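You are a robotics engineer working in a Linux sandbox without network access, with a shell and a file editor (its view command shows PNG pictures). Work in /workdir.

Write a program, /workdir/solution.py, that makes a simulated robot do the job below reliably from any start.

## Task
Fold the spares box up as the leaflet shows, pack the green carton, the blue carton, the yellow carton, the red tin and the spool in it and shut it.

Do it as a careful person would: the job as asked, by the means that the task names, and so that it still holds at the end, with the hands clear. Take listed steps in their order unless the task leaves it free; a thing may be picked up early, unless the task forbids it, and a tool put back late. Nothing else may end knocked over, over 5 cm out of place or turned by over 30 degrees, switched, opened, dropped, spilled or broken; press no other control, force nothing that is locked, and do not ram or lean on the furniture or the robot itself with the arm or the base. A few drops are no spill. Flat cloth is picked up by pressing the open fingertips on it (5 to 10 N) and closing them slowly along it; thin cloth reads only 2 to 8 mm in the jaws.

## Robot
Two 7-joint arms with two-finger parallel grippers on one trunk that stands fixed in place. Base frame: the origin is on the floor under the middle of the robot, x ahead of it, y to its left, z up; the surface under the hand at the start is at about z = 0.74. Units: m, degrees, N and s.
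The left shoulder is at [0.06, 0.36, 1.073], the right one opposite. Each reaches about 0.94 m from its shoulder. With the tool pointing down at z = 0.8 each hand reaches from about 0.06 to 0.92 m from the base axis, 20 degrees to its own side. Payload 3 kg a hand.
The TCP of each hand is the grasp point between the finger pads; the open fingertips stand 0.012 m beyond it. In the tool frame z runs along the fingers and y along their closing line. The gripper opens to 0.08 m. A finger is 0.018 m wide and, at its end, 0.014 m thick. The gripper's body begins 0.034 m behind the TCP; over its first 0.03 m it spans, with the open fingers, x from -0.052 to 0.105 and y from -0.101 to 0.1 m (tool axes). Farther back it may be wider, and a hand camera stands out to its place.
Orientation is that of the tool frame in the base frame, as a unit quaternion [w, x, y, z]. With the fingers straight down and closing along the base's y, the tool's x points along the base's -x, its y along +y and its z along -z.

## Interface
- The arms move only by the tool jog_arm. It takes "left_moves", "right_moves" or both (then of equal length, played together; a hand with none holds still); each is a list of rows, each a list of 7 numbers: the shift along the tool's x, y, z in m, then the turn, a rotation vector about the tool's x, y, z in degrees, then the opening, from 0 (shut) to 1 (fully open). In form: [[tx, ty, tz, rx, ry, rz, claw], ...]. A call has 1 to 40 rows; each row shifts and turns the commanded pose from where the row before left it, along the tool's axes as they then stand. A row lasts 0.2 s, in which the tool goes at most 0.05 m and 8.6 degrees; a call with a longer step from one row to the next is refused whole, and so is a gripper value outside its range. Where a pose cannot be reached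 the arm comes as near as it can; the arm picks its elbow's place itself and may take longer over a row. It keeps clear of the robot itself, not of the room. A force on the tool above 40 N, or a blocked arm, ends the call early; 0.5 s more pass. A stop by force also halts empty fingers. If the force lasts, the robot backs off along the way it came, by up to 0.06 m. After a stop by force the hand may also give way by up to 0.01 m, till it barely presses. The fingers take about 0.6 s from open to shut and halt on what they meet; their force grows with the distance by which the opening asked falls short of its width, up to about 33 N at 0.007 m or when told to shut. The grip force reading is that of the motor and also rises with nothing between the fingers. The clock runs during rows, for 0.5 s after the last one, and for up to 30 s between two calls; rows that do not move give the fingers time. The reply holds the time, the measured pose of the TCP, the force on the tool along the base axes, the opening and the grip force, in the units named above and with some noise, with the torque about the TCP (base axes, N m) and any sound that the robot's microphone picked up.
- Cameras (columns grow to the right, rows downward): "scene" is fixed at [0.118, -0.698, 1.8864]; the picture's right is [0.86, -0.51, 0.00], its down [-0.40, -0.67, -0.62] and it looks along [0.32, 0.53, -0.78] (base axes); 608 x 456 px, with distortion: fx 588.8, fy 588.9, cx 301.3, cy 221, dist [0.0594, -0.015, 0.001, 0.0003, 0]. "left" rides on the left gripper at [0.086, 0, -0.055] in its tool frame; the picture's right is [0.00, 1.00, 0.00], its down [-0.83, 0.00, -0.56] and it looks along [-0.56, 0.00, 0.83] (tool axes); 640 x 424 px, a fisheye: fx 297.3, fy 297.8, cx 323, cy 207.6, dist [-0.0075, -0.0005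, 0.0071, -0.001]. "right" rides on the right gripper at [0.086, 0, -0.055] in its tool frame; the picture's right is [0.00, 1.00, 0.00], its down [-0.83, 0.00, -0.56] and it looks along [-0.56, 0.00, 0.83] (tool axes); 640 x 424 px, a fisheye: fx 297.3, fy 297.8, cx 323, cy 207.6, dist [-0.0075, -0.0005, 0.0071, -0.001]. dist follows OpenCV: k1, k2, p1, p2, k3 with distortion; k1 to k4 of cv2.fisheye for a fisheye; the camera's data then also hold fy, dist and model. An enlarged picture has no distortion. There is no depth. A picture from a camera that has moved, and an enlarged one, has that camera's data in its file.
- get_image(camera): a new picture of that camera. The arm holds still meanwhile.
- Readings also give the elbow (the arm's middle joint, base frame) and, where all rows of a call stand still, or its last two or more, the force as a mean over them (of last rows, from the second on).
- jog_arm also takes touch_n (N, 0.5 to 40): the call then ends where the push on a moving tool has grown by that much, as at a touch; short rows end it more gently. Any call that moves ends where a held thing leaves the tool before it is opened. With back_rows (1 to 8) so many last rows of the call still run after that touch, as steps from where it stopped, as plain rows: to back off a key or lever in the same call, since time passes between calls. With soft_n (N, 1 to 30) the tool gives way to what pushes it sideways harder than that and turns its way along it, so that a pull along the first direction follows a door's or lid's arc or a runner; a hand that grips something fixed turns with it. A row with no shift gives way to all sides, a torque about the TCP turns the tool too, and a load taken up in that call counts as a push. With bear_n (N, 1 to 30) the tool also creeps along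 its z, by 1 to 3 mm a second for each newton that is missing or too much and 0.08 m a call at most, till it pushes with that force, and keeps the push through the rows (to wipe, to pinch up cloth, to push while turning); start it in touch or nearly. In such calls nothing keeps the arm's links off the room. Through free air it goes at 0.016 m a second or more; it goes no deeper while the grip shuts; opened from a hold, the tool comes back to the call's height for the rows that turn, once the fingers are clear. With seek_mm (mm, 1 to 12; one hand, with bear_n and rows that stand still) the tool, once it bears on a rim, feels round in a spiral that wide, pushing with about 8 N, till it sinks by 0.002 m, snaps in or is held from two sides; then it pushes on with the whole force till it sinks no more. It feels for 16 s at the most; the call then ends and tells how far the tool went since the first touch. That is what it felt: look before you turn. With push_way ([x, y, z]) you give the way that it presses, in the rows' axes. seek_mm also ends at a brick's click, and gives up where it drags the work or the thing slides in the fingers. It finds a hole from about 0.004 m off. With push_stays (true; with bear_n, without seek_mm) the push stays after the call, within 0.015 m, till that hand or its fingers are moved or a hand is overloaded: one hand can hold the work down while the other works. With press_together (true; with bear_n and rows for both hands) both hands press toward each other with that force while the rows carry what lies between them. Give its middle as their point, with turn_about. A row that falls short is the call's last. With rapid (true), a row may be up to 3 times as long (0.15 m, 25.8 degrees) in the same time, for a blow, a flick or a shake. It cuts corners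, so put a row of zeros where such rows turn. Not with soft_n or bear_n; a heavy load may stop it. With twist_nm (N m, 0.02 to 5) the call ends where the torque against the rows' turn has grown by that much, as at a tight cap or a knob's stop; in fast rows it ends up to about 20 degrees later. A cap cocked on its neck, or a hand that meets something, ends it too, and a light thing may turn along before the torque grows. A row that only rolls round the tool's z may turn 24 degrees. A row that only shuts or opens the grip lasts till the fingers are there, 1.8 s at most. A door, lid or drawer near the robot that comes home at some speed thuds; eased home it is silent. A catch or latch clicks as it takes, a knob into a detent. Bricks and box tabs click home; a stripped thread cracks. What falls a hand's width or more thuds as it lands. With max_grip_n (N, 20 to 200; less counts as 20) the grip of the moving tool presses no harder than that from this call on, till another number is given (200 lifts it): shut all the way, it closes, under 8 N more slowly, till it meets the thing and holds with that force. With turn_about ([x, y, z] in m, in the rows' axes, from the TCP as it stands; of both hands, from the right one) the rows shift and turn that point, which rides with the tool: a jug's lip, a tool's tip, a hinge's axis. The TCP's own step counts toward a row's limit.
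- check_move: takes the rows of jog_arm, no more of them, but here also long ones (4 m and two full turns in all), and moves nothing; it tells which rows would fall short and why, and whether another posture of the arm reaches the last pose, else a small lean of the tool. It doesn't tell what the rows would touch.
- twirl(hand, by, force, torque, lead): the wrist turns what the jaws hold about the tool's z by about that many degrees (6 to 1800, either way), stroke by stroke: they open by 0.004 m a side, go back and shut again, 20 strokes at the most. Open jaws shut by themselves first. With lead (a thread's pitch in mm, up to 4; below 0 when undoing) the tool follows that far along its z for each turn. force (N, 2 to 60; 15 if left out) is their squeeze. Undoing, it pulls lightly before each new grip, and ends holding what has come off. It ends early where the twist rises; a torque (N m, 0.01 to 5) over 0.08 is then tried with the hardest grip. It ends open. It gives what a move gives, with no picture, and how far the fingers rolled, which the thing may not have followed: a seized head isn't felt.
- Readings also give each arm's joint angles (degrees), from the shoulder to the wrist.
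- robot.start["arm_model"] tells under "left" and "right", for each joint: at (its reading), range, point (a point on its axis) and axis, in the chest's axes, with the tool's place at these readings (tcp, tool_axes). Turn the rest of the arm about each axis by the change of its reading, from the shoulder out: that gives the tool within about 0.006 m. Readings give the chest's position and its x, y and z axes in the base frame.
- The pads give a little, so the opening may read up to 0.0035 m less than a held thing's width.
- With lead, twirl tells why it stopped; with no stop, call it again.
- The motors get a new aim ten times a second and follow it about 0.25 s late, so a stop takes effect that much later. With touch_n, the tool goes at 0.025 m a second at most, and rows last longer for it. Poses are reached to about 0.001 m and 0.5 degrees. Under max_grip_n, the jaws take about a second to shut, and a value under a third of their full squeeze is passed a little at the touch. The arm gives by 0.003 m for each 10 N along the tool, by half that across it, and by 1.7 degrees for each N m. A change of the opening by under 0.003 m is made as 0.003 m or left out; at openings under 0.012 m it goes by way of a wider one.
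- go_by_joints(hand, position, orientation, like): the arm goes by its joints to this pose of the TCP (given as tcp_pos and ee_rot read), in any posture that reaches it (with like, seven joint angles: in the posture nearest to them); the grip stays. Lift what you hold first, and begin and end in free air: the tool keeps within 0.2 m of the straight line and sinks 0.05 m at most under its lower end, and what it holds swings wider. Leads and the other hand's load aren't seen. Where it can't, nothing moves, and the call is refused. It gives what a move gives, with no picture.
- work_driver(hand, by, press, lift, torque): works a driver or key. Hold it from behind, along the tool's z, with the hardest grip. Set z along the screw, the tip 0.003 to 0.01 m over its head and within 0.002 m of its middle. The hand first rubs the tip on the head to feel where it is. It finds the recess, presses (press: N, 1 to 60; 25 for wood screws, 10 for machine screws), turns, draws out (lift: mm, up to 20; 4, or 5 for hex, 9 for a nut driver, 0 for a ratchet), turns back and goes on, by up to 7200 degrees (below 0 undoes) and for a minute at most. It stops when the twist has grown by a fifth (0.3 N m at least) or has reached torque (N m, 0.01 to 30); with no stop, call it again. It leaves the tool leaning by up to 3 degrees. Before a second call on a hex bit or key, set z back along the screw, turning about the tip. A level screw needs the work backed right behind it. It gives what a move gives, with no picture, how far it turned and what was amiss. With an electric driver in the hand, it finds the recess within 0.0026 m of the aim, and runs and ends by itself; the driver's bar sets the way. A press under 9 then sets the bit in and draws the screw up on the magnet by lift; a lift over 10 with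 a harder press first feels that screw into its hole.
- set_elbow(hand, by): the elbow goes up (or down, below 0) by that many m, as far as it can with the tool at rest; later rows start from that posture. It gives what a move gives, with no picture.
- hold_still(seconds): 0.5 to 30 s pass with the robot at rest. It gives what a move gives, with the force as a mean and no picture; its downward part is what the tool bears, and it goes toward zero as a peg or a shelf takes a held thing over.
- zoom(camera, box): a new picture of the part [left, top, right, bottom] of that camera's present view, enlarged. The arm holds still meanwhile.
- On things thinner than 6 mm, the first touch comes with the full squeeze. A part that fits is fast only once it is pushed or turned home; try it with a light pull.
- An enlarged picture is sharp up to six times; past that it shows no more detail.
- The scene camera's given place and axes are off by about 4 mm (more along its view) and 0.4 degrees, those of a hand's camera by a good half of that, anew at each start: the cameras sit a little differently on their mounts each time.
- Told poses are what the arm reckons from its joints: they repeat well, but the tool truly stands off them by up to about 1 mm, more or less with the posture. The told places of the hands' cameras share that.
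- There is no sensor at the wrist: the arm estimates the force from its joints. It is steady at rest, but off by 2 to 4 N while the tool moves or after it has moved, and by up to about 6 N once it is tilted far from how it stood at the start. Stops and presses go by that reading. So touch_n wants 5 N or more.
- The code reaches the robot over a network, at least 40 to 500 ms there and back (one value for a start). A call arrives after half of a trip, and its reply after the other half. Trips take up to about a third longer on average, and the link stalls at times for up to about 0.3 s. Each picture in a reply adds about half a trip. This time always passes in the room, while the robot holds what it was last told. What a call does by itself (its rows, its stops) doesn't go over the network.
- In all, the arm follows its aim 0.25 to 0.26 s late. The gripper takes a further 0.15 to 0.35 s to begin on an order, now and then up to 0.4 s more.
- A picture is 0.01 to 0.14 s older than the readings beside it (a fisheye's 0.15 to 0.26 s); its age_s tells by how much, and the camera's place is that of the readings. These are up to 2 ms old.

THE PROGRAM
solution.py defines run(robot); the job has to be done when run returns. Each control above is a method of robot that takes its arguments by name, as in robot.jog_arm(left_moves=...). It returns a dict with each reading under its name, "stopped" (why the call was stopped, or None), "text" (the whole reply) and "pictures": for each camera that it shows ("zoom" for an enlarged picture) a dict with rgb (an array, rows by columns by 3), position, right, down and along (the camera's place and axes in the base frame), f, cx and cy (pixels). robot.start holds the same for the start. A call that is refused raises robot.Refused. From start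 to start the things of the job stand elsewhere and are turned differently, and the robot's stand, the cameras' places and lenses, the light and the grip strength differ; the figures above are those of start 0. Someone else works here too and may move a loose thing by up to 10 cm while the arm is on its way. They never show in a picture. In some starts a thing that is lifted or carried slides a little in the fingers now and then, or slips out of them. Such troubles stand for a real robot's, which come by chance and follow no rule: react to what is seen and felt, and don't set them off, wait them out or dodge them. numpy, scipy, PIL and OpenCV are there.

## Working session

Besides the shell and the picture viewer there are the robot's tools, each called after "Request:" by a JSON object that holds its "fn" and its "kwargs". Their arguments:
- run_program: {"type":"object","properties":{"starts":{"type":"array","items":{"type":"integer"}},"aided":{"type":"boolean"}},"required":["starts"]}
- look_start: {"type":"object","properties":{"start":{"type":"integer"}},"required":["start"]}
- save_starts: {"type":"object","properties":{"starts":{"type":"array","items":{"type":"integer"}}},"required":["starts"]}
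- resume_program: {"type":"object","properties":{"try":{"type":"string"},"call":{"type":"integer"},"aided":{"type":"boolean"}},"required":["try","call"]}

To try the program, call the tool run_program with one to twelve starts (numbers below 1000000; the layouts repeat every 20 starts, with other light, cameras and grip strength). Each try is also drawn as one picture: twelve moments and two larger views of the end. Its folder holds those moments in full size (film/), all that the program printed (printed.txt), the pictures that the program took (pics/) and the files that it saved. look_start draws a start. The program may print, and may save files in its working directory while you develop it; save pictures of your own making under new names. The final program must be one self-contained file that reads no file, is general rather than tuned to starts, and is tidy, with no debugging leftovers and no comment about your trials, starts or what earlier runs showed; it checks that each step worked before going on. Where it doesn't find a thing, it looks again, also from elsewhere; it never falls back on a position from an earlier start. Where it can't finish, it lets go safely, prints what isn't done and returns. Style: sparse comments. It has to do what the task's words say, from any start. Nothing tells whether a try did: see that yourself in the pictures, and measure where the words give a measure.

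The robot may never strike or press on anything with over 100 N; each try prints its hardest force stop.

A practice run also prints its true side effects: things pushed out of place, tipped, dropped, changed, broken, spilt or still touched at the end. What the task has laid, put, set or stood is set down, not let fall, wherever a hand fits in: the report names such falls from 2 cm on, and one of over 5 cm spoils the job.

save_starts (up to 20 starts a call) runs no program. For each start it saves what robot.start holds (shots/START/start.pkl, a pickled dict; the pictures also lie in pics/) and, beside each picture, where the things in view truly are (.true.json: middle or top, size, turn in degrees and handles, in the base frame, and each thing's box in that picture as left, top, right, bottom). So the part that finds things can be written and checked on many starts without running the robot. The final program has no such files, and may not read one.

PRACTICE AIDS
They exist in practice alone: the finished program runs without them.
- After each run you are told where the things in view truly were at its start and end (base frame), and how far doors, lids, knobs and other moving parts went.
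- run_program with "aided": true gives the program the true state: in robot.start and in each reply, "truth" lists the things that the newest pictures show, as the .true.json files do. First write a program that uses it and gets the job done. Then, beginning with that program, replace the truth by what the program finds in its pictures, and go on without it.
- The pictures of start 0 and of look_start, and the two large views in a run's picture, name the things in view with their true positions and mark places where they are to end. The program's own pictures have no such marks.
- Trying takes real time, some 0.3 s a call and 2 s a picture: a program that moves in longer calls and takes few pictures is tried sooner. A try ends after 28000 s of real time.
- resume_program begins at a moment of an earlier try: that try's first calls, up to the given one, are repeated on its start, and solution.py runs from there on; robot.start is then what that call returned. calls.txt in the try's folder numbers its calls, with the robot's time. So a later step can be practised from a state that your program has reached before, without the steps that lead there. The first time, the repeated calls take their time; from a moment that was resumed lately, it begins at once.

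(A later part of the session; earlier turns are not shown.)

View /workdir/tmp/chk.png

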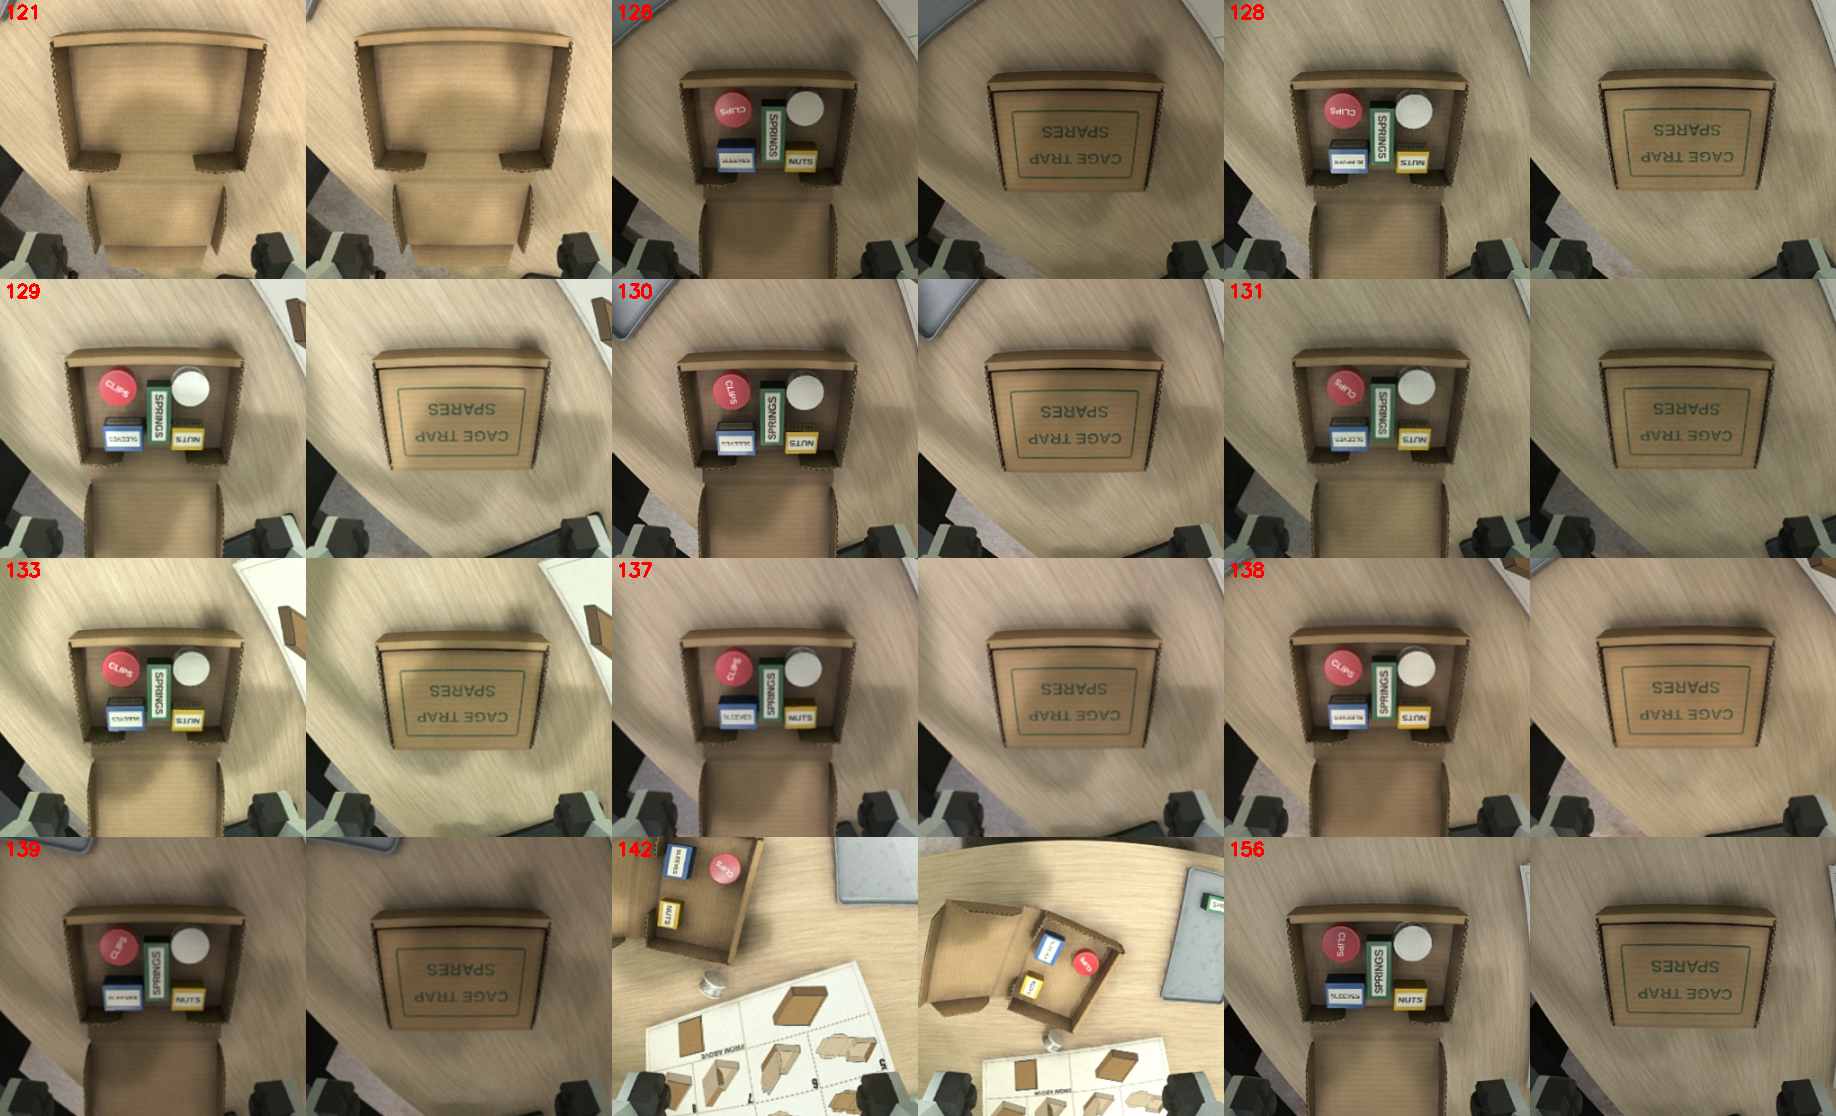

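```bash
cd /workdir && cat src/a_base.py src/b_model.py src/c_view.py
```

```text
"""Folds a mailer box from its flat blank, packs five things in it and shuts it.

Lengths are in mm with z measured from the table, angles are in degrees. A hand's
pose is (x, y, z, heading, lean, gap): the fingers point down, the camera stands out
toward the heading, and the wrist leans the same way.
"""
from contextlib import suppress

import cv2
import numpy as np
from scipy import ndimage
from scipy.spatial.transform import Rotation

BASE = np.array([0., 0., -740.])
SHOULDER = {'left': np.array([60., 360., 333.]), 'right': np.array([60., -360., 333.])}
SIDE = {'left': 1, 'right': -1}
HANDS = tuple(SHOULDER)
OPEN = 80.
SWING = 67.
ELBOW_OUT, ELBOW_UP = [-125, 70, 116, 151, -60, 84, -20], [-11, -30, 0, 155, 0, 55, -61]


class Trouble(Exception):
    """A step did not go as meant; the hands withdraw and look again."""


class Slip(Trouble):
    """What the fingers held has left them."""


def vec(*values):
    return np.array(values, float)


def dot(a, b):
    return np.sum(a * b, -1)


def sin(angle):
    return np.sin(np.radians(angle))


def cos(angle):
    return np.cos(np.radians(angle))


def unit(angle):
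    return np.stack([cos(angle), sin(angle)], -1)


def bearing(v):
    return np.degrees(np.arctan2(v[..., 1], v[..., 0]))


def wrap(angle, period=360):
    return (angle + period / 2) % period - period / 2


def spin(axis, angle):
    return cv2.Rodrigues(np.radians(angle) * np.asarray(axis, float))[0]


def attitude(heading, lean):
    c, s, cl, sl = cos(heading), sin(heading), cos(lean), sin(lean)
    return np.array([[c * cl, s, -c * sl], [s * cl, -c, -s * sl], [-sl, 0, -cl]])


def hand_pose(point, heading, lean=0, gap=OPEN, corner=0):
    """The pose that puts the fingertips' end, taken `corner` toward the camera, at point."""
    return vec(*(point - attitude(heading, lean) @ vec(corner, 0, 12)), heading, lean, gap)


def wrist_turn(hand, pose):
    """How far the wrist is turned from the middle of its range, which ends at 164 either way."""
    return wrap(pose[..., 3] - bearing(pose[..., :2] - SHOULDER[hand][:2]) - SIDE[hand] * 88)


def unwound(hand, start, goal):
    """The goal, with its heading counted the way round that the wrist can turn from the start."""
    turned = wrist_turn(hand, goal) - wrist_turn(hand, start)
    return vec(*goal[:3], start[3] + turned + wrap(goal[3] - start[3] - turned), *goal[4:])


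def slack(hand, tcp, way):
    """How far the wrist is from both ends of its reach with the fingers pointing that way."""
    arm = tcp - 207 * way - SHOULDER[hand]
    across = arm - dot(arm, way)[..., None] * way
    stretch = np.linalg.norm(arm - 88 * across / np.linalg.norm(across, axis=-1, keepdims=True), axis=-1)
    return np.minimum(699 - stretch, np.linalg.norm(arm[..., :2], axis=-1) - 342)


def eased(hand, pose):
    """The pose, shifted along the arm if that would have to stretch or cramp for it."""
    arm = pose[:2] - SHOULDER[hand][:2]
    missing = max(0, 8 - slack(hand, pose[:3], attitude(*pose[3:5])[:, 2])) * np.sign(np.linalg.norm(arm) - 520)
    return vec(*pose[:2] - missing * unit(bearing(arm)), *pose[2:])


def other_hand(hand):
    return HANDS[1 - HANDS.index(hand)]


class Arms:
    """Moves the hands by poses and keeps track of what they were last told."""

    def __init__(self, robot):
        self.robot = robot
        self.reply = robot.start
        self.aim, self.pose, self.pressing, self.clicks = {}, {}, (None, 0), 0
        for hand in HANDS:
            self.pose[hand] = vec(0, 0, 0, 0, 0, min(OPEN, self.gap(hand)))
            self.sync(hand)

    def position(self, hand):
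        return np.array(self.reply[hand + '_tcp_pos']) * 1000 + BASE

    def rotation(self, hand):
        w, x, y, z = self.reply[hand + '_ee_rot']
        return Rotation.from_quat([x, y, z, w]).as_matrix()

    def gap(self, hand):
        return self.reply[hand + '_finger_gap'] * 1000

    def force(self, hand):
        return np.array(self.reply.get(hand + '_mean force', self.reply[hand + '_contact_force']))

    def sync(self, hand):
        p, R = self.aim[hand] = self.position(hand), self.rotation(hand)
        heading = bearing(R[:, 0])
        lean = np.degrees(np.arcsin(-R[:2, 2] @ unit(heading)))
        self.pose[hand] = vec(*p, heading, lean, self.pose[hand][5])

    def row(self, hand, pose):
        p, R = self.aim[hand]
        q, Q = self.aim[hand] = pose[:3], attitude(*pose[3:5])
        self.pose[hand] = pose
        turn = np.degrees(Rotation.from_matrix(R.T @ Q).as_rotvec())
        return [*map(float, R.T @ (q - p) / 1000), *map(float, turn), float(pose[5] / OPEN)]

    def jog(self, rows, **options):
        """Plays the rows; tells whether an awaited touch ended them."""
        for i in range(0, len(next(iter(rows.values()))), 40):
            try:
                self.reply = self.robot.jog_arm(**{h + '_moves': r[i:i + 40] for h, r in rows.items()}, **options)
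                stopped, text = self.reply['stopped'], self.reply['text']
            except self.robot.Refused as refusal:
                stopped, text, options = str(refusal), '', {}
            self.clicks += sum(line.count('click') for line in text.splitlines() if line.startswith('heard'))
            if stopped or 'out of reach' in text:
                for hand in HANDS:
                    self.sync(hand)
                if stopped and 'touch_n' in options and 'held thing' not in stopped:
                    return True
                raise (Slip if 'held thing' in (stopped or '') else Trouble)(stopped or 'a pose was out of reach')
        return False

    def follow(self, paths, step=40, turn=7, wait=0, **options):
        """Leads the hands in step through paths of equal length."""
        rows = {hand: [] for hand in paths}
        for goals in zip(*paths.values()):
            legs = {}
            for hand, goal in zip(paths, goals):
                start = vec(*self.pose[hand][:5], goal[5])
                leg = goal - start
                leg[3] = wrap(leg[3])
                legs[hand] = start, leg
            need = max(max(np.linalg.norm(d[:3]) / step, np.hypot(*d[3:5]) / turn) for _, d in legs.values())
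            count = max(1, int(np.ceil(need - 1e-6)))
            for hand, (start, leg) in legs.items():
                rows[hand] += [self.row(hand, start + leg * (i + 1) / count) for i in range(count)]
        for hand in rows:
            rows[hand] += [[0.] * 6 + [float(self.pose[hand][5] / OPEN)]] * wait
        return self.jog(rows, **options)

    def go(self, hand, *poses, **options):
        return self.follow({hand: poses}, **options)

    def cross(self, goals, height=0, wait=0):
        """Up, across in short legs that keep the hands apart and the elbows outward, and down."""
        starts, legs = {}, {}
        for hand, goal in goals.items():
            up, over = self.pose[hand].copy(), unwound(hand, self.pose[hand], goal)
            up[2] = over[2] = max(height, up[2], over[2])
            starts[hand], legs[hand] = up, over - up
        count = 1 + int(max(np.linalg.norm(leg[:4] * (1, 1, 0, 1.5)) for leg in legs.values()) / 150)

        def at(hand, share):
            pose = starts[hand] + legs[hand] * (*[share] * 5, share > 0)
            pose[1] += SIDE[hand] * 45 * sin(180 * share) * (len(goals) - 1)
            return eased(hand, pose)

        for i in range(count):
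            self.follow({hand: [at(hand, 0)] * (i == 0) + [at(hand, (i + 1) / count)] for hand in goals})
            for hand in goals:
                self.spread(hand)
        self.follow({hand: [goal] for hand, goal in goals.items()}, wait=wait)
        for hand in goals:
            self.settle(hand, wait)

    def settle(self, hand, wait=0):
        """Makes up for a shortfall that the arm has kept without saying so."""
        goal, (p, R) = self.pose[hand], self.aim[hand]
        turned = np.degrees(Rotation.from_matrix(R.T @ self.rotation(hand)).magnitude())
        if max(np.linalg.norm(p - self.position(hand)), 2 * turned) > 3.2 and np.linalg.norm(self.force(hand)) < 9:
            self.sync(hand)
            self.go(hand, goal, step=8, wait=wait)

    def park(self, hand, heading=None, out=430):
        self.cross({hand: vec(430, out * SIDE[hand], 270, heading or self.pose[hand][3], 0, self.pose[hand][5])})

    def spread(self, hand):
        """Swings the elbow outward, which keeps the wrist bent and the forearms apart; fails from a wrong posture."""
        elbow = np.array(self.reply[hand + '_elbow']) * 1000 + BASE - SHOULDER[hand]
        line = self.position(hand) - 207 * self.rotation(hand)[:, 2] - SHOULDER[hand]
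        slope = np.degrees(np.arcsin(line[2] / np.linalg.norm(line)))
        up, out, _ = elbow @ attitude(bearing(line), -90 - slope)
        swing, joints = bearing(vec(up, -SIDE[hand] * out)), self.reply[hand + '_joint angles']
        if min(swing, joints[1], joints[5]) < 6:
            return False
        if abs(swing - SWING) > 7:
            rise = (np.hypot(up, out) * cos(SWING) - up) * cos(slope)
            with suppress(self.robot.Refused):
                self.reply = self.robot.set_elbow(hand=hand, by=float(rise / 1000))
            self.sync(hand)
        return True

    def rearrange(self, hand, like):
        """Parks an arm and gives it that posture."""
        self.park(hand, 130 * SIDE[hand])
        with suppress(self.robot.Refused):
            self.reply = self.robot.go_by_joints(hand=hand, position=self.reply[hand + '_tcp_pos'],
                                                 orientation=self.reply[hand + '_ee_rot'], like=like)
        self.sync(hand)

    def fly(self, goals, height=0, wait=0):
        """Crosses to the goals, from a sound posture."""
        for hand in goals:
            if not self.spread(hand):
                self.rearrange(hand, ELBOW_OUT)
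        self.cross(goals, height, wait)

    def shifted(self, hand, dz=0, gap=None):
        pose = self.pose[hand] + vec(0, 0, dz, 0, 0, 0)
        if gap is not None:
            pose[5] = gap
        return pose

    def grip(self, hand, gap, wait=2, **options):
        self.go(hand, self.shifted(hand, gap=gap), wait=wait, **options)

    def press(self, hand, force):
        """Bears straight down; the push stays until the hand is moved."""
        self.pressing = hand, force
        way = self.aim[hand][1].T @ vec(0, 0, -1)
        self.jog({hand: [[0.] * 6 + [float(self.pose[hand][5] / OPEN)]] * 5},
                 bear_n=force, push_stays=True, push_way=list(map(float, way)))
        self.sync(hand)

    def release(self, hand, up=30):
        """Takes a push off slowly, and learns where the free hand is aimed."""
        for _ in range(3):
            try:
                self.go(hand, self.shifted(hand, up), step=4, wait=2)
                return self.sync(hand)
            except Trouble:
                up = min(up, 12)
        raise Trouble('a hand could not be lifted')


class Frame:
    """The box's axes: x toward the side nearer the robot, y toward the lid."""

    def __init__(self, place, mirror):
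        self.place, self.mirror = np.array(place, float), mirror
        self.origin = vec(*place[:2], 0)
        self.axes = spin((0, 0, 1), place[2]) * vec(mirror, 1, 1)

    def world(self, points):
        return self.origin + np.asarray(points, float) @ self.axes.T

    def local(self, points):
        return (points - self.origin) @ self.axes

    def heading(self, heading):
        return self.place[2] + (heading if self.mirror > 0 else 180 - heading)

    def pose(self, point, heading, lean=0, gap=OPEN, corner=0):
        return hand_pose(self.world(point), self.heading(heading), lean, gap, corner)


CARD = 3.
SIDE_X, WALL_Y, WING_X, LID_Y, FLAP_Y, EAR_Y = 91.5, 69., 86.5, 112., 240., 65.7


def blank_panels():
    """name: (parent, a point of the hinge, the way out from the hinge, outline when flat)"""
    def both(*half):
        return list(half) + [(-x, y) for x, y in half[::-1]]

    panels = {
        'floor': (None, None, None, both((SIDE_X, -WALL_Y), (SIDE_X, WALL_Y))),
        'front': ('floor', (0, -WALL_Y), (0, -1), both((92, -112), (92, -WALL_Y))),
        'top': ('front', (0, -112), (0, -1), both((88, -119), (88, -112))),
        'inner': ('top', (0, -119), (0, -1),
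                  both((33, -159.3), (35, -162.2), (65, -162.2), (67, -159.3), (85.2, -159.3), (88, -119))),
        'back': ('floor', (0, WALL_Y), (0, 1), both((91, WALL_Y), (91, LID_Y))),
        'lid': ('back', (0, LID_Y), (0, 1), both((WING_X, LID_Y), (WING_X, FLAP_Y))),
        'flap': ('lid', (0, FLAP_Y), (0, 1), both((81.5, FLAP_Y), (70, 274)))}
    for name, s in (('near', 1), ('far', -1)):
        for part, parent, hinge, way, outline in (
                ('side', 'floor', (SIDE_X, 0), (1, 0),
                 [(SIDE_X, -EAR_Y), (133.3, -EAR_Y), (133.3, EAR_Y), (SIDE_X, EAR_Y)]),
                ('front ear', name + ' side', (0, -EAR_Y), (0, -1),
                 [(93.5, -121.3), (121.5, -121.3), (131.5, -102), (131.5, -EAR_Y), (93.5, -EAR_Y)]),
                ('back ear', name + ' side', (0, EAR_Y), (0, 1),
                 [(93.5, EAR_Y), (131.5, EAR_Y), (131.5, 96), (121.5, 116.5), (93.5, 116.5)]),
                ('wing', 'lid', (WING_X, 0), (1, 0),
                 [(WING_X, 119), (102, 126), (114, 140), (120.8, 157), (120.8, 219.5), (WING_X, 232.5)])):
            flip = vec(s, 1)
            panels[f'{name} {part}'] = (parent, hinge * flip, way * flip, (outline * flip)[::s])
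    return {name: (p, h, w, np.array(o, float)) for name, (p, h, w, o) in panels.items()}


PANELS = blank_panels()
SLOTS = [((s * 32, -62.75), (s * 68, -62.75)) for s in (1, -1)]


def panel_frames(folds):
    """For each panel the turn and shift that take it from the flat blank into the box's axes."""
    frames = {}
    for name, (parent, hinge, way, _) in PANELS.items():
        if parent is None:
            frames[name] = np.eye(3), np.zeros(3)
            continue
        R, t = frames[parent]
        turn, pivot = spin((way[1], -way[0], 0), folds.get(name, 0)), vec(*hinge, CARD / 2)
        frames[name] = R @ turn, t + R @ (pivot - turn @ pivot)
    return frames


def lifted(points, z):
    points = np.asarray(points, float)
    return np.concatenate([points, np.broadcast_to(z, points.shape[:-1])[..., None]], -1)


def panel_chart():
    """The flat blank at 1 mm a cell, each cell holding its panel's number."""
    chart = np.full((600, 300), NOTHING, np.int16)
    for i, (*_, outline) in enumerate(PANELS.values()):
        cv2.fillPoly(chart, [np.round((outline + (150, 300)) * 8).astype(np.int32)], i, shift=3)
    return chart


def panel_at(points):
    x, y = (np.clip(np.round(points[..., i] + half), 0, 2 * half - 1).astype(int) for i, half in enumerate((150, 300)))
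    return CHART[y, x]


def box_marks():
    """Short stretches of the panels' borders and the slots: panel, what lies beyond, middle and way out."""
    lines = [(0, vec(*a), vec(*b)) for a, b in SLOTS]
    for i, (*_, outline) in enumerate(PANELS.values()):
        lines += [(i, a, b) for a, b in zip(outline, np.roll(outline, -1, 0))]
    marks = []
    for panel, a, b in lines:
        length = np.linalg.norm(b - a)
        count = int(round(length / 7))
        marks += [(panel, a + (i + 0.5) / count * (b - a), vec(b[1] - a[1], a[0] - b[0]) / length) for i in range(count)]
    panel, middle, out = map(np.array, zip(*marks))
    beyond = panel_at(middle + 1.2 * out)
    beyond[(PARENTS[beyond] != panel) & (PARENTS[panel] != beyond) & (beyond != panel)] = NOTHING
    return panel, beyond, lifted(middle, CARD / 2), lifted(out, 0)


def family(*names):
    """These panels and all that hang on them."""
    names = list(names)
    for name, (parent, *_) in PANELS.items():
        if parent in names and name not in names:
            names.append(name)
    return names


NAMES, NOTHING = list(PANELS), -1
PARENTS = np.array([NAMES.index(parent) if parent else NOTHING for parent, *_ in PANELS.values()])
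CHART = panel_chart()
MARKS = box_marks()


def hidden(points, eye, frames):
    """Which of the points a panel hides from the eye (all in the box's axes)."""
    blocked = np.zeros(len(points), bool)
    for i, (R, t) in enumerate(frames.values()):
        p, e = (points - t) @ R, (eye - t) @ R
        share = (CARD / 2 - p[:, 2]) / (e[2] - p[:, 2] + 1e-9)
        blocked |= (share > 0.008) & (share < 1) & (panel_at(p + share[:, None] * (e - p)) == i)
    return blocked


HAND_PARTS = (((-12, -60, -34), (12, 60, 14)), ((-24, -106, -110), (24, 106, -32)), ((-54, -20, -90), (114, 20, -42)),
              ((-60, -60, -280), (60, 60, -105)))


class View:
    """One picture of a hand's camera; `mount` is that camera's own turn and shift, `table` the bare table's tones."""

    def __init__(self, hand, picture, mount, table, gap):
        self.hand, self.picture, self.mount, self.table = hand, picture, mount, table
        self.eye = np.array(picture['position']) * 1000 + BASE
        self.axes = np.array([picture[k] for k in ('right', 'down', 'along')])
        red, green, blue = np.moveaxis(np.log(picture['rgb'].astype(np.float32) + 6), -1, 0)
        self.tones = np.dstack([(red + green + blue) / 3, red - blue, green - (red + blue) / 2])
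        height, width = red.shape
        v, u = np.mgrid[:height, :width]
        u, v = (u - picture['cx']) / picture['f'], (v - picture['cy']) / picture['f']
        fingers = (v > 0.22) & (abs(u) > 0.31 * (gap > 75)) & (abs(u) < 0.42 + 1.5 * (v - 0.22))
        self.clear = ((np.hypot(u, v) < 1.04) & (v < 0.62 - 0.2 * u * u) & ~fingers).astype(np.float32)

    def project(self, points, mount=None):
        mount = self.mount if mount is None else mount
        q = (points - self.eye) @ self.axes.T
        q = q + np.cross(np.radians(mount[:3]), q) + mount[3:]
        p, radius = self.picture, np.hypot(q[..., 0], q[..., 1]) + 1e-9
        angle = np.arctan2(radius, q[..., 2])
        scale = angle * np.polyval([*p['dist'][3::-1], 1], angle ** 2) / radius
        return q[..., :2] * scale[..., None] * (p['f'], p['fy']) + (p['cx'], p['cy'])

    def leave_out(self, position, rotation):
        """Marks what the other hand covers."""
        for low, high in HAND_PARTS:
            points = position + np.mgrid[[slice(a, b, 3j) for a, b in zip(low, high)]].reshape(3, -1).T @ rotation.T
            points = points[(points - self.eye) @ self.axes[2] > 0]
            if len(points) > 2:
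                cv2.fillConvexPoly(self.clear, cv2.convexHull(self.project(points).astype(np.int32)), 0)

    def sees(self, pixels):
        return fetch(self.clear, pixels, cv2.BORDER_CONSTANT) > 0.99


def fetch(image, pixels, border=cv2.BORDER_REPLICATE):
    """The image's values at fractional pixels."""
    flat = np.asarray(pixels, np.float32).reshape(-1, 2)
    padded = np.zeros((len(flat) // 1024 * 1024 + 1024, 2), np.float32)
    padded[:len(flat)] = flat
    values = cv2.remap(image, padded.reshape(-1, 1024, 2), None, cv2.INTER_LINEAR, borderMode=border)
    return values.reshape(-1, *image.shape[2:])[:len(flat)].reshape(np.shape(pixels)[:-1] + image.shape[2:])
```

```bash
cd /workdir && cat src/d_fit.py src/e_room.py src/f_things.py src/h_eyes.py
```

```text
class Trace:
    """The box's marks as one view should show them, and how well the picture answers beside each."""

    def __init__(self, view, frame, folds, reach, panels=NAMES):
        frames, eye = panel_frames(folds), frame.local(view.eye)
        panel, beyond, flat, out = (m[np.isin(MARKS[0], [NAMES.index(name) for name in panels])] for m in MARKS)
        turns, shifts = map(np.array, zip(*frames.values()))
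        R, cut, slot = turns[panel], beyond == NOTHING, beyond == panel
        middle, outward, up = dot(R, flat[:, None]) + shifts[panel], dot(R, out[:, None]), R[:, :, 2]
        distance = np.linalg.norm(eye - middle, axis=1)
        ray, along = (eye - middle) / distance[:, None], np.cross(up, outward)
        slant = np.linalg.norm(np.cross(ray, along), axis=1) + 1e-6
        face, scale = np.sign(dot(ray, up)), view.picture['f'] / distance / slant

        # Steep panels are darker than flat ones; flat creases, slots and the cut faces of flat card are dark lines.
        bend = np.array([folds.get(name, 0) for name in NAMES])[np.maximum(panel, beyond)] * ~cut * ~slot
        joined = ~cut & (np.sign(dot(ray, turns[beyond, :, 2])) == face)
        steep, steep_beyond = (np.clip((0.9 - face * turns[i, 2, 2]) / 0.7, 0, 1) for i in (panel, beyond))
        contrast = steep - steep_beyond * joined
        width = np.where(cut, CARD * dot(ray, outward), 5 * abs(dot(ray, up))) * scale
        line = np.where(cut, (width > 0.8) & (steep < 0.5),
                        (abs(bend) < 8) & (panel >= beyond) & (face > 0) & (width > 1.2))
        keep = line | cut | (abs(bend) > 25) & (~joined | (abs(contrast) > 0.25))

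        lift = face * CARD / 2 * np.where(cut & (width > 0), line - 1., 1)
        inset = face * CARD / 2 * np.tan(np.radians(np.clip(bend, 0, 90)) / 2)
        flat = flat + lift[:, None] * (0, 0, 1) - inset[:, None] * out
        points = middle + lift[:, None] * up - inset[:, None] * outward
        pixels = view.project(frame.world(points))
        keep &= view.sees(pixels) & (slant > 0.3) & ~hidden(points - outward * ~line[:, None], eye, frames)
        self.view, self.panel, self.flat, self.pixels = view, panel[keep], flat[keep], pixels[keep]
        run, away = (view.project(frame.world(points[keep] + way[keep])) - self.pixels for way in (along, outward))
        normal = run[:, ::-1] * (1, -1) / np.linalg.norm(run, axis=1, keepdims=True)
        self.normal = normal * np.sign(dot(normal, away))[:, None]
        looks = line, cut | slot, np.clip(width, 0, 7), contrast
        self.answers = self.measure(run, reach, *(part[keep, None] for part in looks))

    def measure(self, run, reach, line, strong, width, contrast):
        def profile(aside):
            centre = self.pixels[:, None] + (np.arange(-reach, reach + 1.) + aside)[..., None] * self.normal[:, None]
            return fetch(self.view.tones, [centre + s * run[:, None] for s in (-2.4, -0.8, 0.8, 2.4)]).mean(0)

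        gap = np.where(line, width / 2 + 1.6, 1.4)
        inner, outer = profile(-gap), profile(gap)
        middle = (profile(-width / 6) + profile(width / 6))[..., 0] / 2
        light, warmth, _ = np.moveaxis(inner - outer, -1, 0)
        ridge = ((inner + outer)[..., 0] / 2 - middle - 0.35 * abs(light)) / np.where(strong, 0.1, 0.04)
        sign = np.where(contrast < -0.25, -1, 1)
        shade = np.where(abs(contrast) > 0.25, np.maximum(-sign * light, 0), light)
        step = np.hypot(np.maximum(sign * warmth, 0) / 0.07, shade / 0.16) / (1 + abs(contrast)) - 0.25
        answer = np.where(line, ridge, step)
        return answer / (1 + abs(answer))

    def shift(self, frame, folds, mount=None):
        """How far each mark moves across its line if box or camera stand otherwise."""
        R, t = (np.array(part)[self.panel] for part in zip(*panel_frames(folds).values()))
        points = frame.world(dot(R, self.flat[:, None]) + t)
        return dot(self.view.project(points, mount) - self.pixels, self.normal)


def best_fit(slopes, answers, spread, windows=(3, 2, 2, 1.5), so_far=0):
    """The change of the unknowns that lays the marks on the nearest strong answers."""
    offsets = np.arange(answers.shape[1]) - answers.shape[1] // 2
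    rows, change, prior = np.arange(len(answers)), np.zeros(slopes.shape[1]), 1 / np.square(spread)
    for window in windows:
        apart = offsets - (slopes @ change)[:, None]
        peak = np.clip(np.argmax(answers - 0.25 * (apart / window) ** 2, 1), 1, len(offsets) - 2)
        a, b, c = (answers[rows, peak + i] for i in (-1, 0, 1))
        found = offsets[peak] + np.clip((a - c) / (2 * np.minimum(a - 2 * b + c, -1e-3)), -1, 1)
        for _ in range(3):
            weight = np.maximum(b, 0) ** 2 / (1 + ((found - slopes @ change) / (0.4 * window)) ** 2)
            weighted = slopes.T * weight
            change = np.linalg.solve(weighted @ slopes + np.diag(prior), weighted @ found - prior * so_far)
    return change


def place_slopes(trace, frame, folds):
    return np.stack([trace.shift(Frame(frame.place + d, frame.mirror), folds) for d in np.eye(3)], 1)


def search_place(views, frame, folds, panels=NAMES):
    """The best place on a grid round the given one."""
    reach = 18
    grid = np.mgrid[-9:10:1.5, -9:10:1.5, -3:3.1:0.5].reshape(3, -1)
    total = 0
    for view in views:
        trace = Trace(view, frame, folds, reach, panels)
        answers = np.pad(ndimage.maximum_filter1d(trace.answers, 2) + trace.answers, ((0, 0), (1, 1)))
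        index = np.clip(np.round(place_slopes(trace, frame, folds) @ grid).astype(int) + reach + 1, 0, 2 * reach + 2)
        total = total + np.take_along_axis(answers, index, 1).sum(0)
    return Frame(frame.place + grid[:, np.argmax(total)], frame.mirror)


def refine(views, frame, folds, hinges=(), panels=NAMES):
    """Fits the box's place and the angles of these hinges to the nearest edges in the views."""
    start, folds = vec(*frame.place, *(folds[name] for name in hinges)), dict(folds)
    change = np.zeros_like(start)
    for windows in ((3, 2, 2), (2, 1.5), (1.5, 1.5)):
        traces = [Trace(view, frame, folds, 6, panels) for view in views]
        bent = [{**folds, name: folds[name] + 1} for name in hinges]
        slopes = [np.column_stack([place_slopes(t, frame, folds)] + [t.shift(frame, b) for b in bent]) for t in traces]
        change += best_fit(np.concatenate(slopes), np.concatenate([t.answers for t in traces]),
                           vec(5, 5, 2, *[4] * len(hinges)), windows, change)
        frame = Frame((start + change)[:3], frame.mirror)
        folds.update(zip(hinges, (start + change)[3:]))
    return frame, folds


def answers_at(views, frame, folds, panels=NAMES, slack=0):
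    return np.concatenate([Trace(view, frame, folds, slack, panels).answers.max(1) for view in views])


def agreement(views, frame, folds, panels=NAMES):
    """The mean answer of the pictures at the marks."""
    answers = answers_at(views, frame, folds, panels)
    return np.sum(answers) / (len(answers) + 20)


def possible_folds(name, folds):
    """The ways in which a panel may stand after it was worked at."""
    if name == 'front':
        return [dict(front=a, top=min(0.55 * curl, 88), inner=curl - min(0.55 * curl, 88))
                for a in range(0, 97, 4) for curl in range(0, min(20 + 3 * a, 190), 8)]
    if name == 'back':
        return [dict(back=a, lid=total - a, flap=np.interp(total, (162, 176), (min(folds['flap'], 60), 87)))
                for total in np.arange(0, 185, 2.5) for a in range(0, 91, 10)
                if 0 <= total - a <= 1.2 * a + 10 and total - a < 97]
    if 'side' in name:
        ears = [ear for ear in family(name)[1:] if folds[ear] < 20]
        return [{name: a, **dict.fromkeys(ears, -a / 8)} for a in range(0, 121, 5)]
    return [{name: a} for a in range(-32 if 'ear' in name else 0, 141, 4)]


def search_folds(views, frame, folds, name):
    """The box's place and angles, with this panel standing in whichever way shows best."""
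    trials, panels = possible_folds(name, folds), family(name)
    scores = [np.sum(answers_at(views, frame, {**folds, **trial}, panels, 3) - 0.3) for trial in trials]
    chosen = [{hinge: folds[hinge] for hinge in trials[0]}]
    for i in np.argsort(scores)[::-1]:
        if len(chosen) < 5 and all(max(abs(trials[i][h] - other[h]) for h in other) > 7 for other in chosen):
            chosen.append(trials[i])
    fits = [refine(views, frame, {**folds, **trial}, list(trial)) for trial in chosen]
    handicap = 13 * (name == 'flap')  # the raised flap's shadow looks much like the flat flap
    return max(fits, key=lambda fit: np.sum(answers_at(views, *fit) - 0.2) - handicap * (fit[1][name] < 30))


def fit_box(views, guesses, folds, moved, loose):
    """Agreement, place and angles of the box; one panel may have been moved, and the loose ones may have shifted."""
    steady = [name for name in NAMES if not moved or name not in family(moved)]
    frames = [refine(views, search_place(views, frame, folds, steady), folds, (), steady)[0] for frame in guesses]
    frame = max(frames, key=lambda frame: agreement(views, frame, folds, steady))
    if moved:
        frame, folds = search_folds(views, frame, folds, moved)
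    frame, folds = refine(views, frame, folds, [name for name in loose if abs(folds[name]) > 3])
    return agreement(views, frame, folds), frame, folds


def calibrate(views, frame, mounts):
    """Fits both cameras' mounts, with the blank's place, to views of the flat blank."""
    spread = vec(20, 20, 10, *([0.25] * 3 + [2.5] * 3) * 2)
    for windows in ((5, 4, 3), (3, 2, 2), (2, 1.5, 1.5)):
        slopes, answers = [], []
        for view in views:
            trace, first = Trace(view, frame, {}, 9), 3 + 6 * HANDS.index(view.hand)
            block = np.zeros((len(trace.pixels), 15))
            block[:, :3] = place_slopes(trace, frame, {})
            block[:, first:first + 6] = np.stack([trace.shift(frame, {}, view.mount + d) for d in np.eye(6)], 1)
            slopes.append(block)
            answers.append(trace.answers)
        so_far = np.concatenate([np.zeros(3), *mounts.values()])
        change = best_fit(np.concatenate(slopes), np.concatenate(answers), spread, windows, so_far)
        frame = Frame(frame.place + change[:3], frame.mirror)
        for hand, part in zip(HANDS, change[3:].reshape(2, 6)):
            mounts[hand] += part
    return frame


CELL = 4.
GRID = np.stack(np.meshgrid(np.arange(140, 1000, CELL), np.arange(-760, 760, CELL), indexing='ij'), -1)


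def from_above(view, z=0):
    """The view's tones laid out on the table's grid, and which cells it sees."""
    pixels = view.project(lifted(GRID, z))
    steep = np.linalg.norm(GRID - view.eye[:2], axis=-1) < 2.2 * view.eye[2]
    return fetch(view.tones, pixels), view.sees(pixels) & steep


def table_tones(tones, seen):
    """The bare table's light, warmth and greenness, as the commonest ones in the middle of the view."""
    cells = tones[seen & (abs(GRID[..., 0] - 600) < 180) & (abs(GRID[..., 1]) < 550)]
    cells = cells[cells[:, 1] > np.percentile(cells[:, 1], 80) - 0.3]
    return np.median(cells[cells[:, 1] < np.median(cells[:, 1]) + 0.02], 0)


def box_shadow(frame, folds, eye):
    """The cells of the table that the box covers as seen from the eye, round the box's own place."""
    half = 95
    mask = np.zeros((2 * half + 1, 2 * half + 1), np.uint8)
    for (R, t), (*_, outline) in zip(panel_frames(folds).values(), PANELS.values()):
        p = frame.world(lifted(outline, CARD / 2) @ R.T + t)
        p = eye + (p - eye) * (eye[2] / np.maximum(eye[2] - p[:, 2:], 40))
        cv2.fillPoly(mask, [np.round(((p - frame.origin)[:, 1::-1] / CELL + half) * 8).astype(np.int32)], 1, shift=3)
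    ring = cv2.dilate(mask, np.ones((9, 9))) - mask
    rim = mask - cv2.erode(mask, np.ones((9, 9)))
    return (mask / mask.sum() + rim / rim.sum()) / 2 - ring / ring.sum()


def likely_places(views, frame, folds, turn, within):
    """Places where the box's outline holds warmer colour than what lies round it, best first."""
    warm = []
    for view in views:
        tones, seen = from_above(view)
        warm.append((np.clip(tones[..., 1] - table_tones(tones, seen)[1], 0, 0.14) - 0.05) * seen)
    near = np.linalg.norm(GRID - frame.place[:2], axis=-1) < within
    found = []
    for yaw in frame.place[2] + np.arange(-turn, turn, 4):
        turned = Frame((*frame.place[:2], yaw), frame.mirror)
        score = sum(cv2.filter2D(w, -1, box_shadow(turned, folds, v.eye), borderType=cv2.BORDER_CONSTANT)
                    for v, w in zip(views, warm))
        cell = np.unravel_index(np.argmax(np.where(near, score, -1)), near.shape)
        found.append((score[cell], (*GRID[cell], yaw)))
    places = []
    for _, place in sorted(found, reverse=True):
        if all(abs(wrap(place[2] - p[2])) > 5 for p in places):
            places.append(place)
    return [Frame(place, frame.mirror) for place in places[:4]]


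class Room:
    """Where the table's near edge and the trays' rims run, and how much room there is round trays and taller things."""

    def __init__(self, views, things):
        busy, seen, rise = 0, 0, 0
        for view in views:
            tones, sees = from_above(view)
            rise = rise + np.gradient(tones[..., 0], axis=0) * np.roll(sees, 1, 0) * np.roll(sees, -1, 0) * 2
            tones, sees = from_above(view, 8)
            light, warmth, green = np.moveaxis(tones - table_tones(tones, sees), -1, 0)
            wood = (light > -0.9) & (abs(warmth - 0.06) < 0.23) & (abs(green) < 0.09)
            busy, seen = busy + (sees & ~wood), seen + sees
        lines = [(x, slope) for x in np.arange(160, 600, 2.) for slope in np.linspace(-0.1, 0.1, 21)]
        ys = np.arange(-400, 400, 8.)
        scores = [np.minimum(self.read(rise, np.stack([x + slope * ys, ys], -1)), 1).mean() for x, slope in lines]
        self.edge = lines[np.argmax(scores)]
        taken = (2 * busy > seen) & (self.support(GRID) > 6)
        taken = ndimage.binary_fill_holes(ndimage.binary_opening(taken, np.ones((2, 2))))
        labels = ndimage.label(taken)[0]
        trays = [labels[tuple(np.round((place[:2] - GRID[0, 0]) / CELL).astype(int))] for place in things]
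        self.low, self.tall = self.distances(taken), self.distances(taken & ~np.isin(labels, trays))
        self.rims = lifted(GRID[abs(self.low + 3) < 8], 15)

    @staticmethod
    def distances(mask):
        if not mask.any():
            return np.full(mask.shape, 500.)
        return (ndimage.distance_transform_edt(~mask) - ndimage.distance_transform_edt(mask) - 0.5 + mask) * CELL

    @staticmethod
    def read(chart, points):
        return fetch(chart.astype(np.float32), ((points - GRID[0, 0]) / CELL)[..., ::-1])

    def support(self, points):
        return points[..., 0] - self.edge[0] - self.edge[1] * points[..., 1]

    def clearance(self, points):
        """Room to spare at these points; tall things lean away, and low ones are passed over."""
        height = points[..., 2]
        over_low = self.read(self.low, points[..., :2]) + 100 * (height > 38)
        return np.minimum(over_low, self.read(self.tall, points[..., :2]) + 0.3 * height)


WHITE = (0., -0.26, 0.)
# In packing order: name, size, colour counted from the table's, and place across the box.
THINGS = (('blue carton', (48, 36, 26), (-0.25, -0.95, -0.05), 38),
          ('yellow carton', (40, 32, 24), (0.05, 0.65, 0.26), -42),
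          ('red tin', (44, 44, 22), (-0.6, 0.62, -0.56), 39),
          ('spool', (42, 42, 24), WHITE, -42),
          ('green carton', (75, 28, 26), (-0.3, -0.4, 0.26), -4))


def likeness(tones, colour):
    """How much each cell shows this colour, paler or deeper."""
    chroma, wanted = tones[..., 1:] - np.float32(WHITE[1:]), np.float32(colour[1:]) - np.float32(WHITE[1:])
    if colour != WHITE:
        chroma *= np.clip(np.linalg.norm(wanted) / (np.linalg.norm(chroma, axis=-1, keepdims=True) + 1e-6), 0.6, 1.5)
    off = (chroma - wanted) / np.float32((0.2 if colour == WHITE else 0.33, 0.14))
    return np.exp(np.minimum(tones[..., 0] - colour[0], 0.2) - dot(off, off))


def stencil(size, yaw, cell, label):
    """A soft mask that weighs a thing's top against its surroundings, or a label against its border."""
    half = int((np.hypot(*size[:2]) / 2 + 9) / cell)
    points = np.moveaxis(np.mgrid[-half:half + 1, -half:half + 1], 0, -1) * cell
    x, y = abs(points @ unit(yaw)), abs(points @ unit(yaw + 90))
    top = np.hypot(x, y) - size[0] / 2 if size[0] == size[1] else np.maximum(x - size[0] / 2, y - size[1] / 2)
    borders = (np.maximum(x - 0.43 * size[0], y - 0.32 * size[1]), top) if label else (top, top - 7)
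    inner, outer = (np.clip(0.5 - d / cell, 0, 1) for d in borders)
    return (inner / inner.sum() - (outer - inner) / (outer - inner).sum()).astype(np.float32)


def square(centre, half, cell):
    return np.moveaxis(np.mgrid[-half:half + cell:cell, -half:half + cell:cell], 0, -1) + centre[:2]


class Thing:
    """One of the things to pack, with its place and its size as it lies."""

    def __init__(self, name, size, colour, across):
        self.name, self.upright, self.size, self.colour, self.across = name, size, size, colour, across
        self.round, self.long = size[0] == size[1], size[0] > 60
        self.place, self.home, self.misses = vec(0, 0, 0), None, 0
        self.tumbled = self.astray = False

    def lies(self):
        a, b, c = self.upright
        return [(a, b, c), (a, c, b), (b, c, a)][:3 - self.round if self.tumbled else 1]

    def outline(self):
        half = vec(*self.size[:2]) / 2
        ring = unit(np.arange(0, 360, 15))
        ring = ring * half if half[0] == half[1] else np.clip(1.42 * ring, -1, 1) * half
        return Frame(self.place, 1).world(lifted(ring, self.size[2] + 4))

    def scan(self, view, size, grid, yaws, others, room):
        """The best (score, x, y, yaw) for a top of this size on a grid of points."""
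        cell, height = grid[1, 0, 0] - grid[0, 0, 0], min(size[2], 32 if self.round else 80) + 3.5
        pixels = view.project(lifted(grid, height))
        tones = fetch(view.tones, pixels) - view.table
        seen = view.sees(pixels) & (np.linalg.norm(grid - view.eye[:2], axis=-1) < 1.7 * view.eye[2])
        seen = ndimage.minimum_filter(seen, int(0.8 * size[1] / cell))
        if room:
            behind = grid + (grid - view.eye[:2]) * height / (view.eye[2] - height)
            seen &= np.minimum(room.read(room.tall, grid), room.read(room.tall, behind)) > 6
        colour, white = likeness(tones, self.colour), likeness(tones, WHITE)
        for other in others:
            colour *= np.linalg.norm(grid - other.place[:2], axis=-1) > 22 * (self.colour == WHITE)
        if self.round and (self.tumbled or self.colour != WHITE):  # lettering and the spool's waist are filled in
            disc = cv2.getStructuringElement(cv2.MORPH_ELLIPSE, [int(14 / cell) * 2 + 1] * 2)
            colour = cv2.morphologyEx(colour, cv2.MORPH_CLOSE, disc)
        best = (0, 0, 0, 0)
        for yaw in yaws[:1] if size[0] == size[1] else yaws:
            score = 0
            if self.round or self.tumbled:
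                score = cv2.filter2D(colour, -1, stencil(size, yaw, cell, False))
            if not self.round and size[0] == self.upright[0]:
                mask = stencil(size, yaw, cell, True)
                border, label = (np.maximum(cv2.filter2D(image, -1, mask), 0) for image in (-colour, white))
                score = np.maximum(score, 1.4 * np.sqrt(border * label))
            at = np.unravel_index(np.argmax(score * seen), seen.shape)
            best = max(best, (score[at] * seen[at], *grid[at], yaw))
        return best

    def spot(self, views, grid, others, room, least):
        """Takes the place and the lie that the views show best; tells whether they show it at all."""
        found = []
        for view in views:
            for size in self.lies():
                score, *place = self.scan(view, size, grid, np.arange(0, 180, 12), others, room)
                if score > 0:
                    close = square(place, size[0] / 2 + 24, 0.6)
                    found.append((self.scan(view, size, close, place[2] + np.arange(-9, 9.1, 1.5), others, room), size))
        (score, *place), size = max(found, default=((0,), None))
        if score > least:
            self.place, self.size = vec(*place), size
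        return score > least


EARS = ('near front ear', 'near back ear', 'far front ear', 'far back ear')
TABLE = np.stack(np.meshgrid(np.arange(240, 950, 2.5), np.arange(-720, 720, 2.5), indexing='ij'), -1)


class Eyes:
    """Keeps `box`, `folds` and `things` up to date from the hands' cameras."""

    def __init__(self, robot):
        self.robot, self.arms = robot, Arms(robot)
        self.mounts = {hand: np.zeros(6) for hand in HANDS}
        self.folds, self.loose = dict.fromkeys(NAMES[1:], 0.), NAMES[1:]
        self.box = self.room = self.last_look = None
        self.table, self.views = {hand: np.zeros(3, np.float32) for hand in HANDS}, []
        self.things = [Thing(*data) for data in THINGS]

    def hand(self, role):
        return HANDS[::self.box.mirror][role]

    def snap(self, hand):
        arms, other = self.arms, other_hand(hand)
        picture = self.robot.get_image(camera=hand)['pictures'][hand]
        view = View(hand, picture, self.mounts[hand], self.table[hand], arms.gap(hand))
        view.leave_out(arms.position(other), arms.rotation(other))
        return view

    def views_from(self, poses):
        self.arms.fly({hand: eased(hand, pose) for hand, pose in poses.items()}, wait=2)
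        return [self.snap(hand) for hand in poses]

    def overview(self, x=370, y=190, z=380, turn=0):
        return self.views_from({hand: vec(x, s * y, z, 180 - s * turn, 0, OPEN) for hand, s in zip(HANDS, (1, -1))})

    def watch(self, heading, y=10, z=200):
        """Both hands look at the box, facing each other."""
        return self.views_from({self.hand(role): self.box.pose((*(0, y) + 125 * unit(h), z), h)
                                for role, h in ((FRONT, heading), (LID, heading + 180))})

    def survey(self):
        """Finds the blank, fits the cameras' mounts to it, and finds the things and what is in the way."""
        for shift in (0, 50, -30):
            views = self.overview(540 + shift, 260, 340, 10) + self.overview(370 + shift)
            fit, box, _ = fit_box(views, likely_places(views[2:], Frame((560, 0, 180), 1), {}, 180, 330), {}, None, ())
            if fit > 0.12:
                break
        else:
            raise Trouble('the blank was not found')
        self.box = Frame(box.place, 1 if cos(box.place[2]) < 0 else -1)
        self.box = calibrate(views + self.watch(-90), self.box, self.mounts)
        for view in views[2:]:
            view.table[:] = table_tones(*from_above(view))
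        self.search_table(views, self.things)
        self.room = Room(views, [thing.place for thing in self.things])
        for thing in self.things:
            thing.home = thing.place

    def search_table(self, views, things):
        for thing in sorted(things, key=lambda thing: thing.round):
            thing.spot(views, TABLE, self.others(thing), self.room, 0.1)

    def spot_near(self, thing, views, radius):
        return thing.spot(views, square(thing.place, radius, 2), self.others(thing), self.room, 0.3)

    def others(self, thing):
        return [other for other in self.things if other is not thing]

    def is_inside(self, thing, margin=0):
        return np.all(abs(self.box.local(vec(*thing.place[:2], 0))[:2]) < vec(SIDE_X, WALL_Y) + margin)

    def move_box(self, box):
        """Takes a new place for the box, and so for what is in it."""
        for thing in filter(self.is_inside, self.things):
            x, y, yaw = thing.place
            thing.place = vec(*box.world(self.box.local(vec(x, y, 0)))[:2], yaw + box.place[2] - self.box.place[2])
        self.box = box

    def look(self, stance, moved=None):
        """Finds the box again, and how a panel that was moved now stands."""
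        if self.last_look == (stance, self.arms.reply['t']):
            return
        lost = False
        for _ in range(5):
            views = self.views = self.overview() if lost else self.watch(*stance)
            fit, box, folds = fit_box(views, [self.box], self.folds, moved, self.loose)
            if fit < 0.3:
                guesses = [box] + likely_places(views, self.box, self.folds, 44, 150 + 100 * lost)
                fit, box, folds = fit_box(views, guesses, self.folds, moved, self.loose)
            settled = not lost and np.linalg.norm(box.origin - self.box.origin) < 35
            lost = fit < 0.22 - 0.07 * lost
            if not lost:
                self.move_box(box)
                if settled:
                    self.last_look = stance, self.arms.reply['t']
                    return self.folds.update(folds)
        raise Trouble('the box was not found')

    def confirm(self, hand, allowed=8, panels=NAMES):
        """Makes sure from where a hand is that the box has stayed in place."""
        self.arms.go(hand, self.arms.pose[hand], wait=1)
        views = [self.snap(hand)]
        guesses = self.box, search_place(views, self.box, self.folds, panels)
        box = max((refine(views, guess, self.folds, (), panels)[0] for guess in guesses),
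                  key=lambda box: agreement(views, box, self.folds, panels))
        shift = np.linalg.norm((box.place - self.box.place) * (1, 1, 2))
        if shift > allowed or agreement(views, box, self.folds, panels) < 0.15:
            raise Trouble('the box is not where it was')
        return box
```

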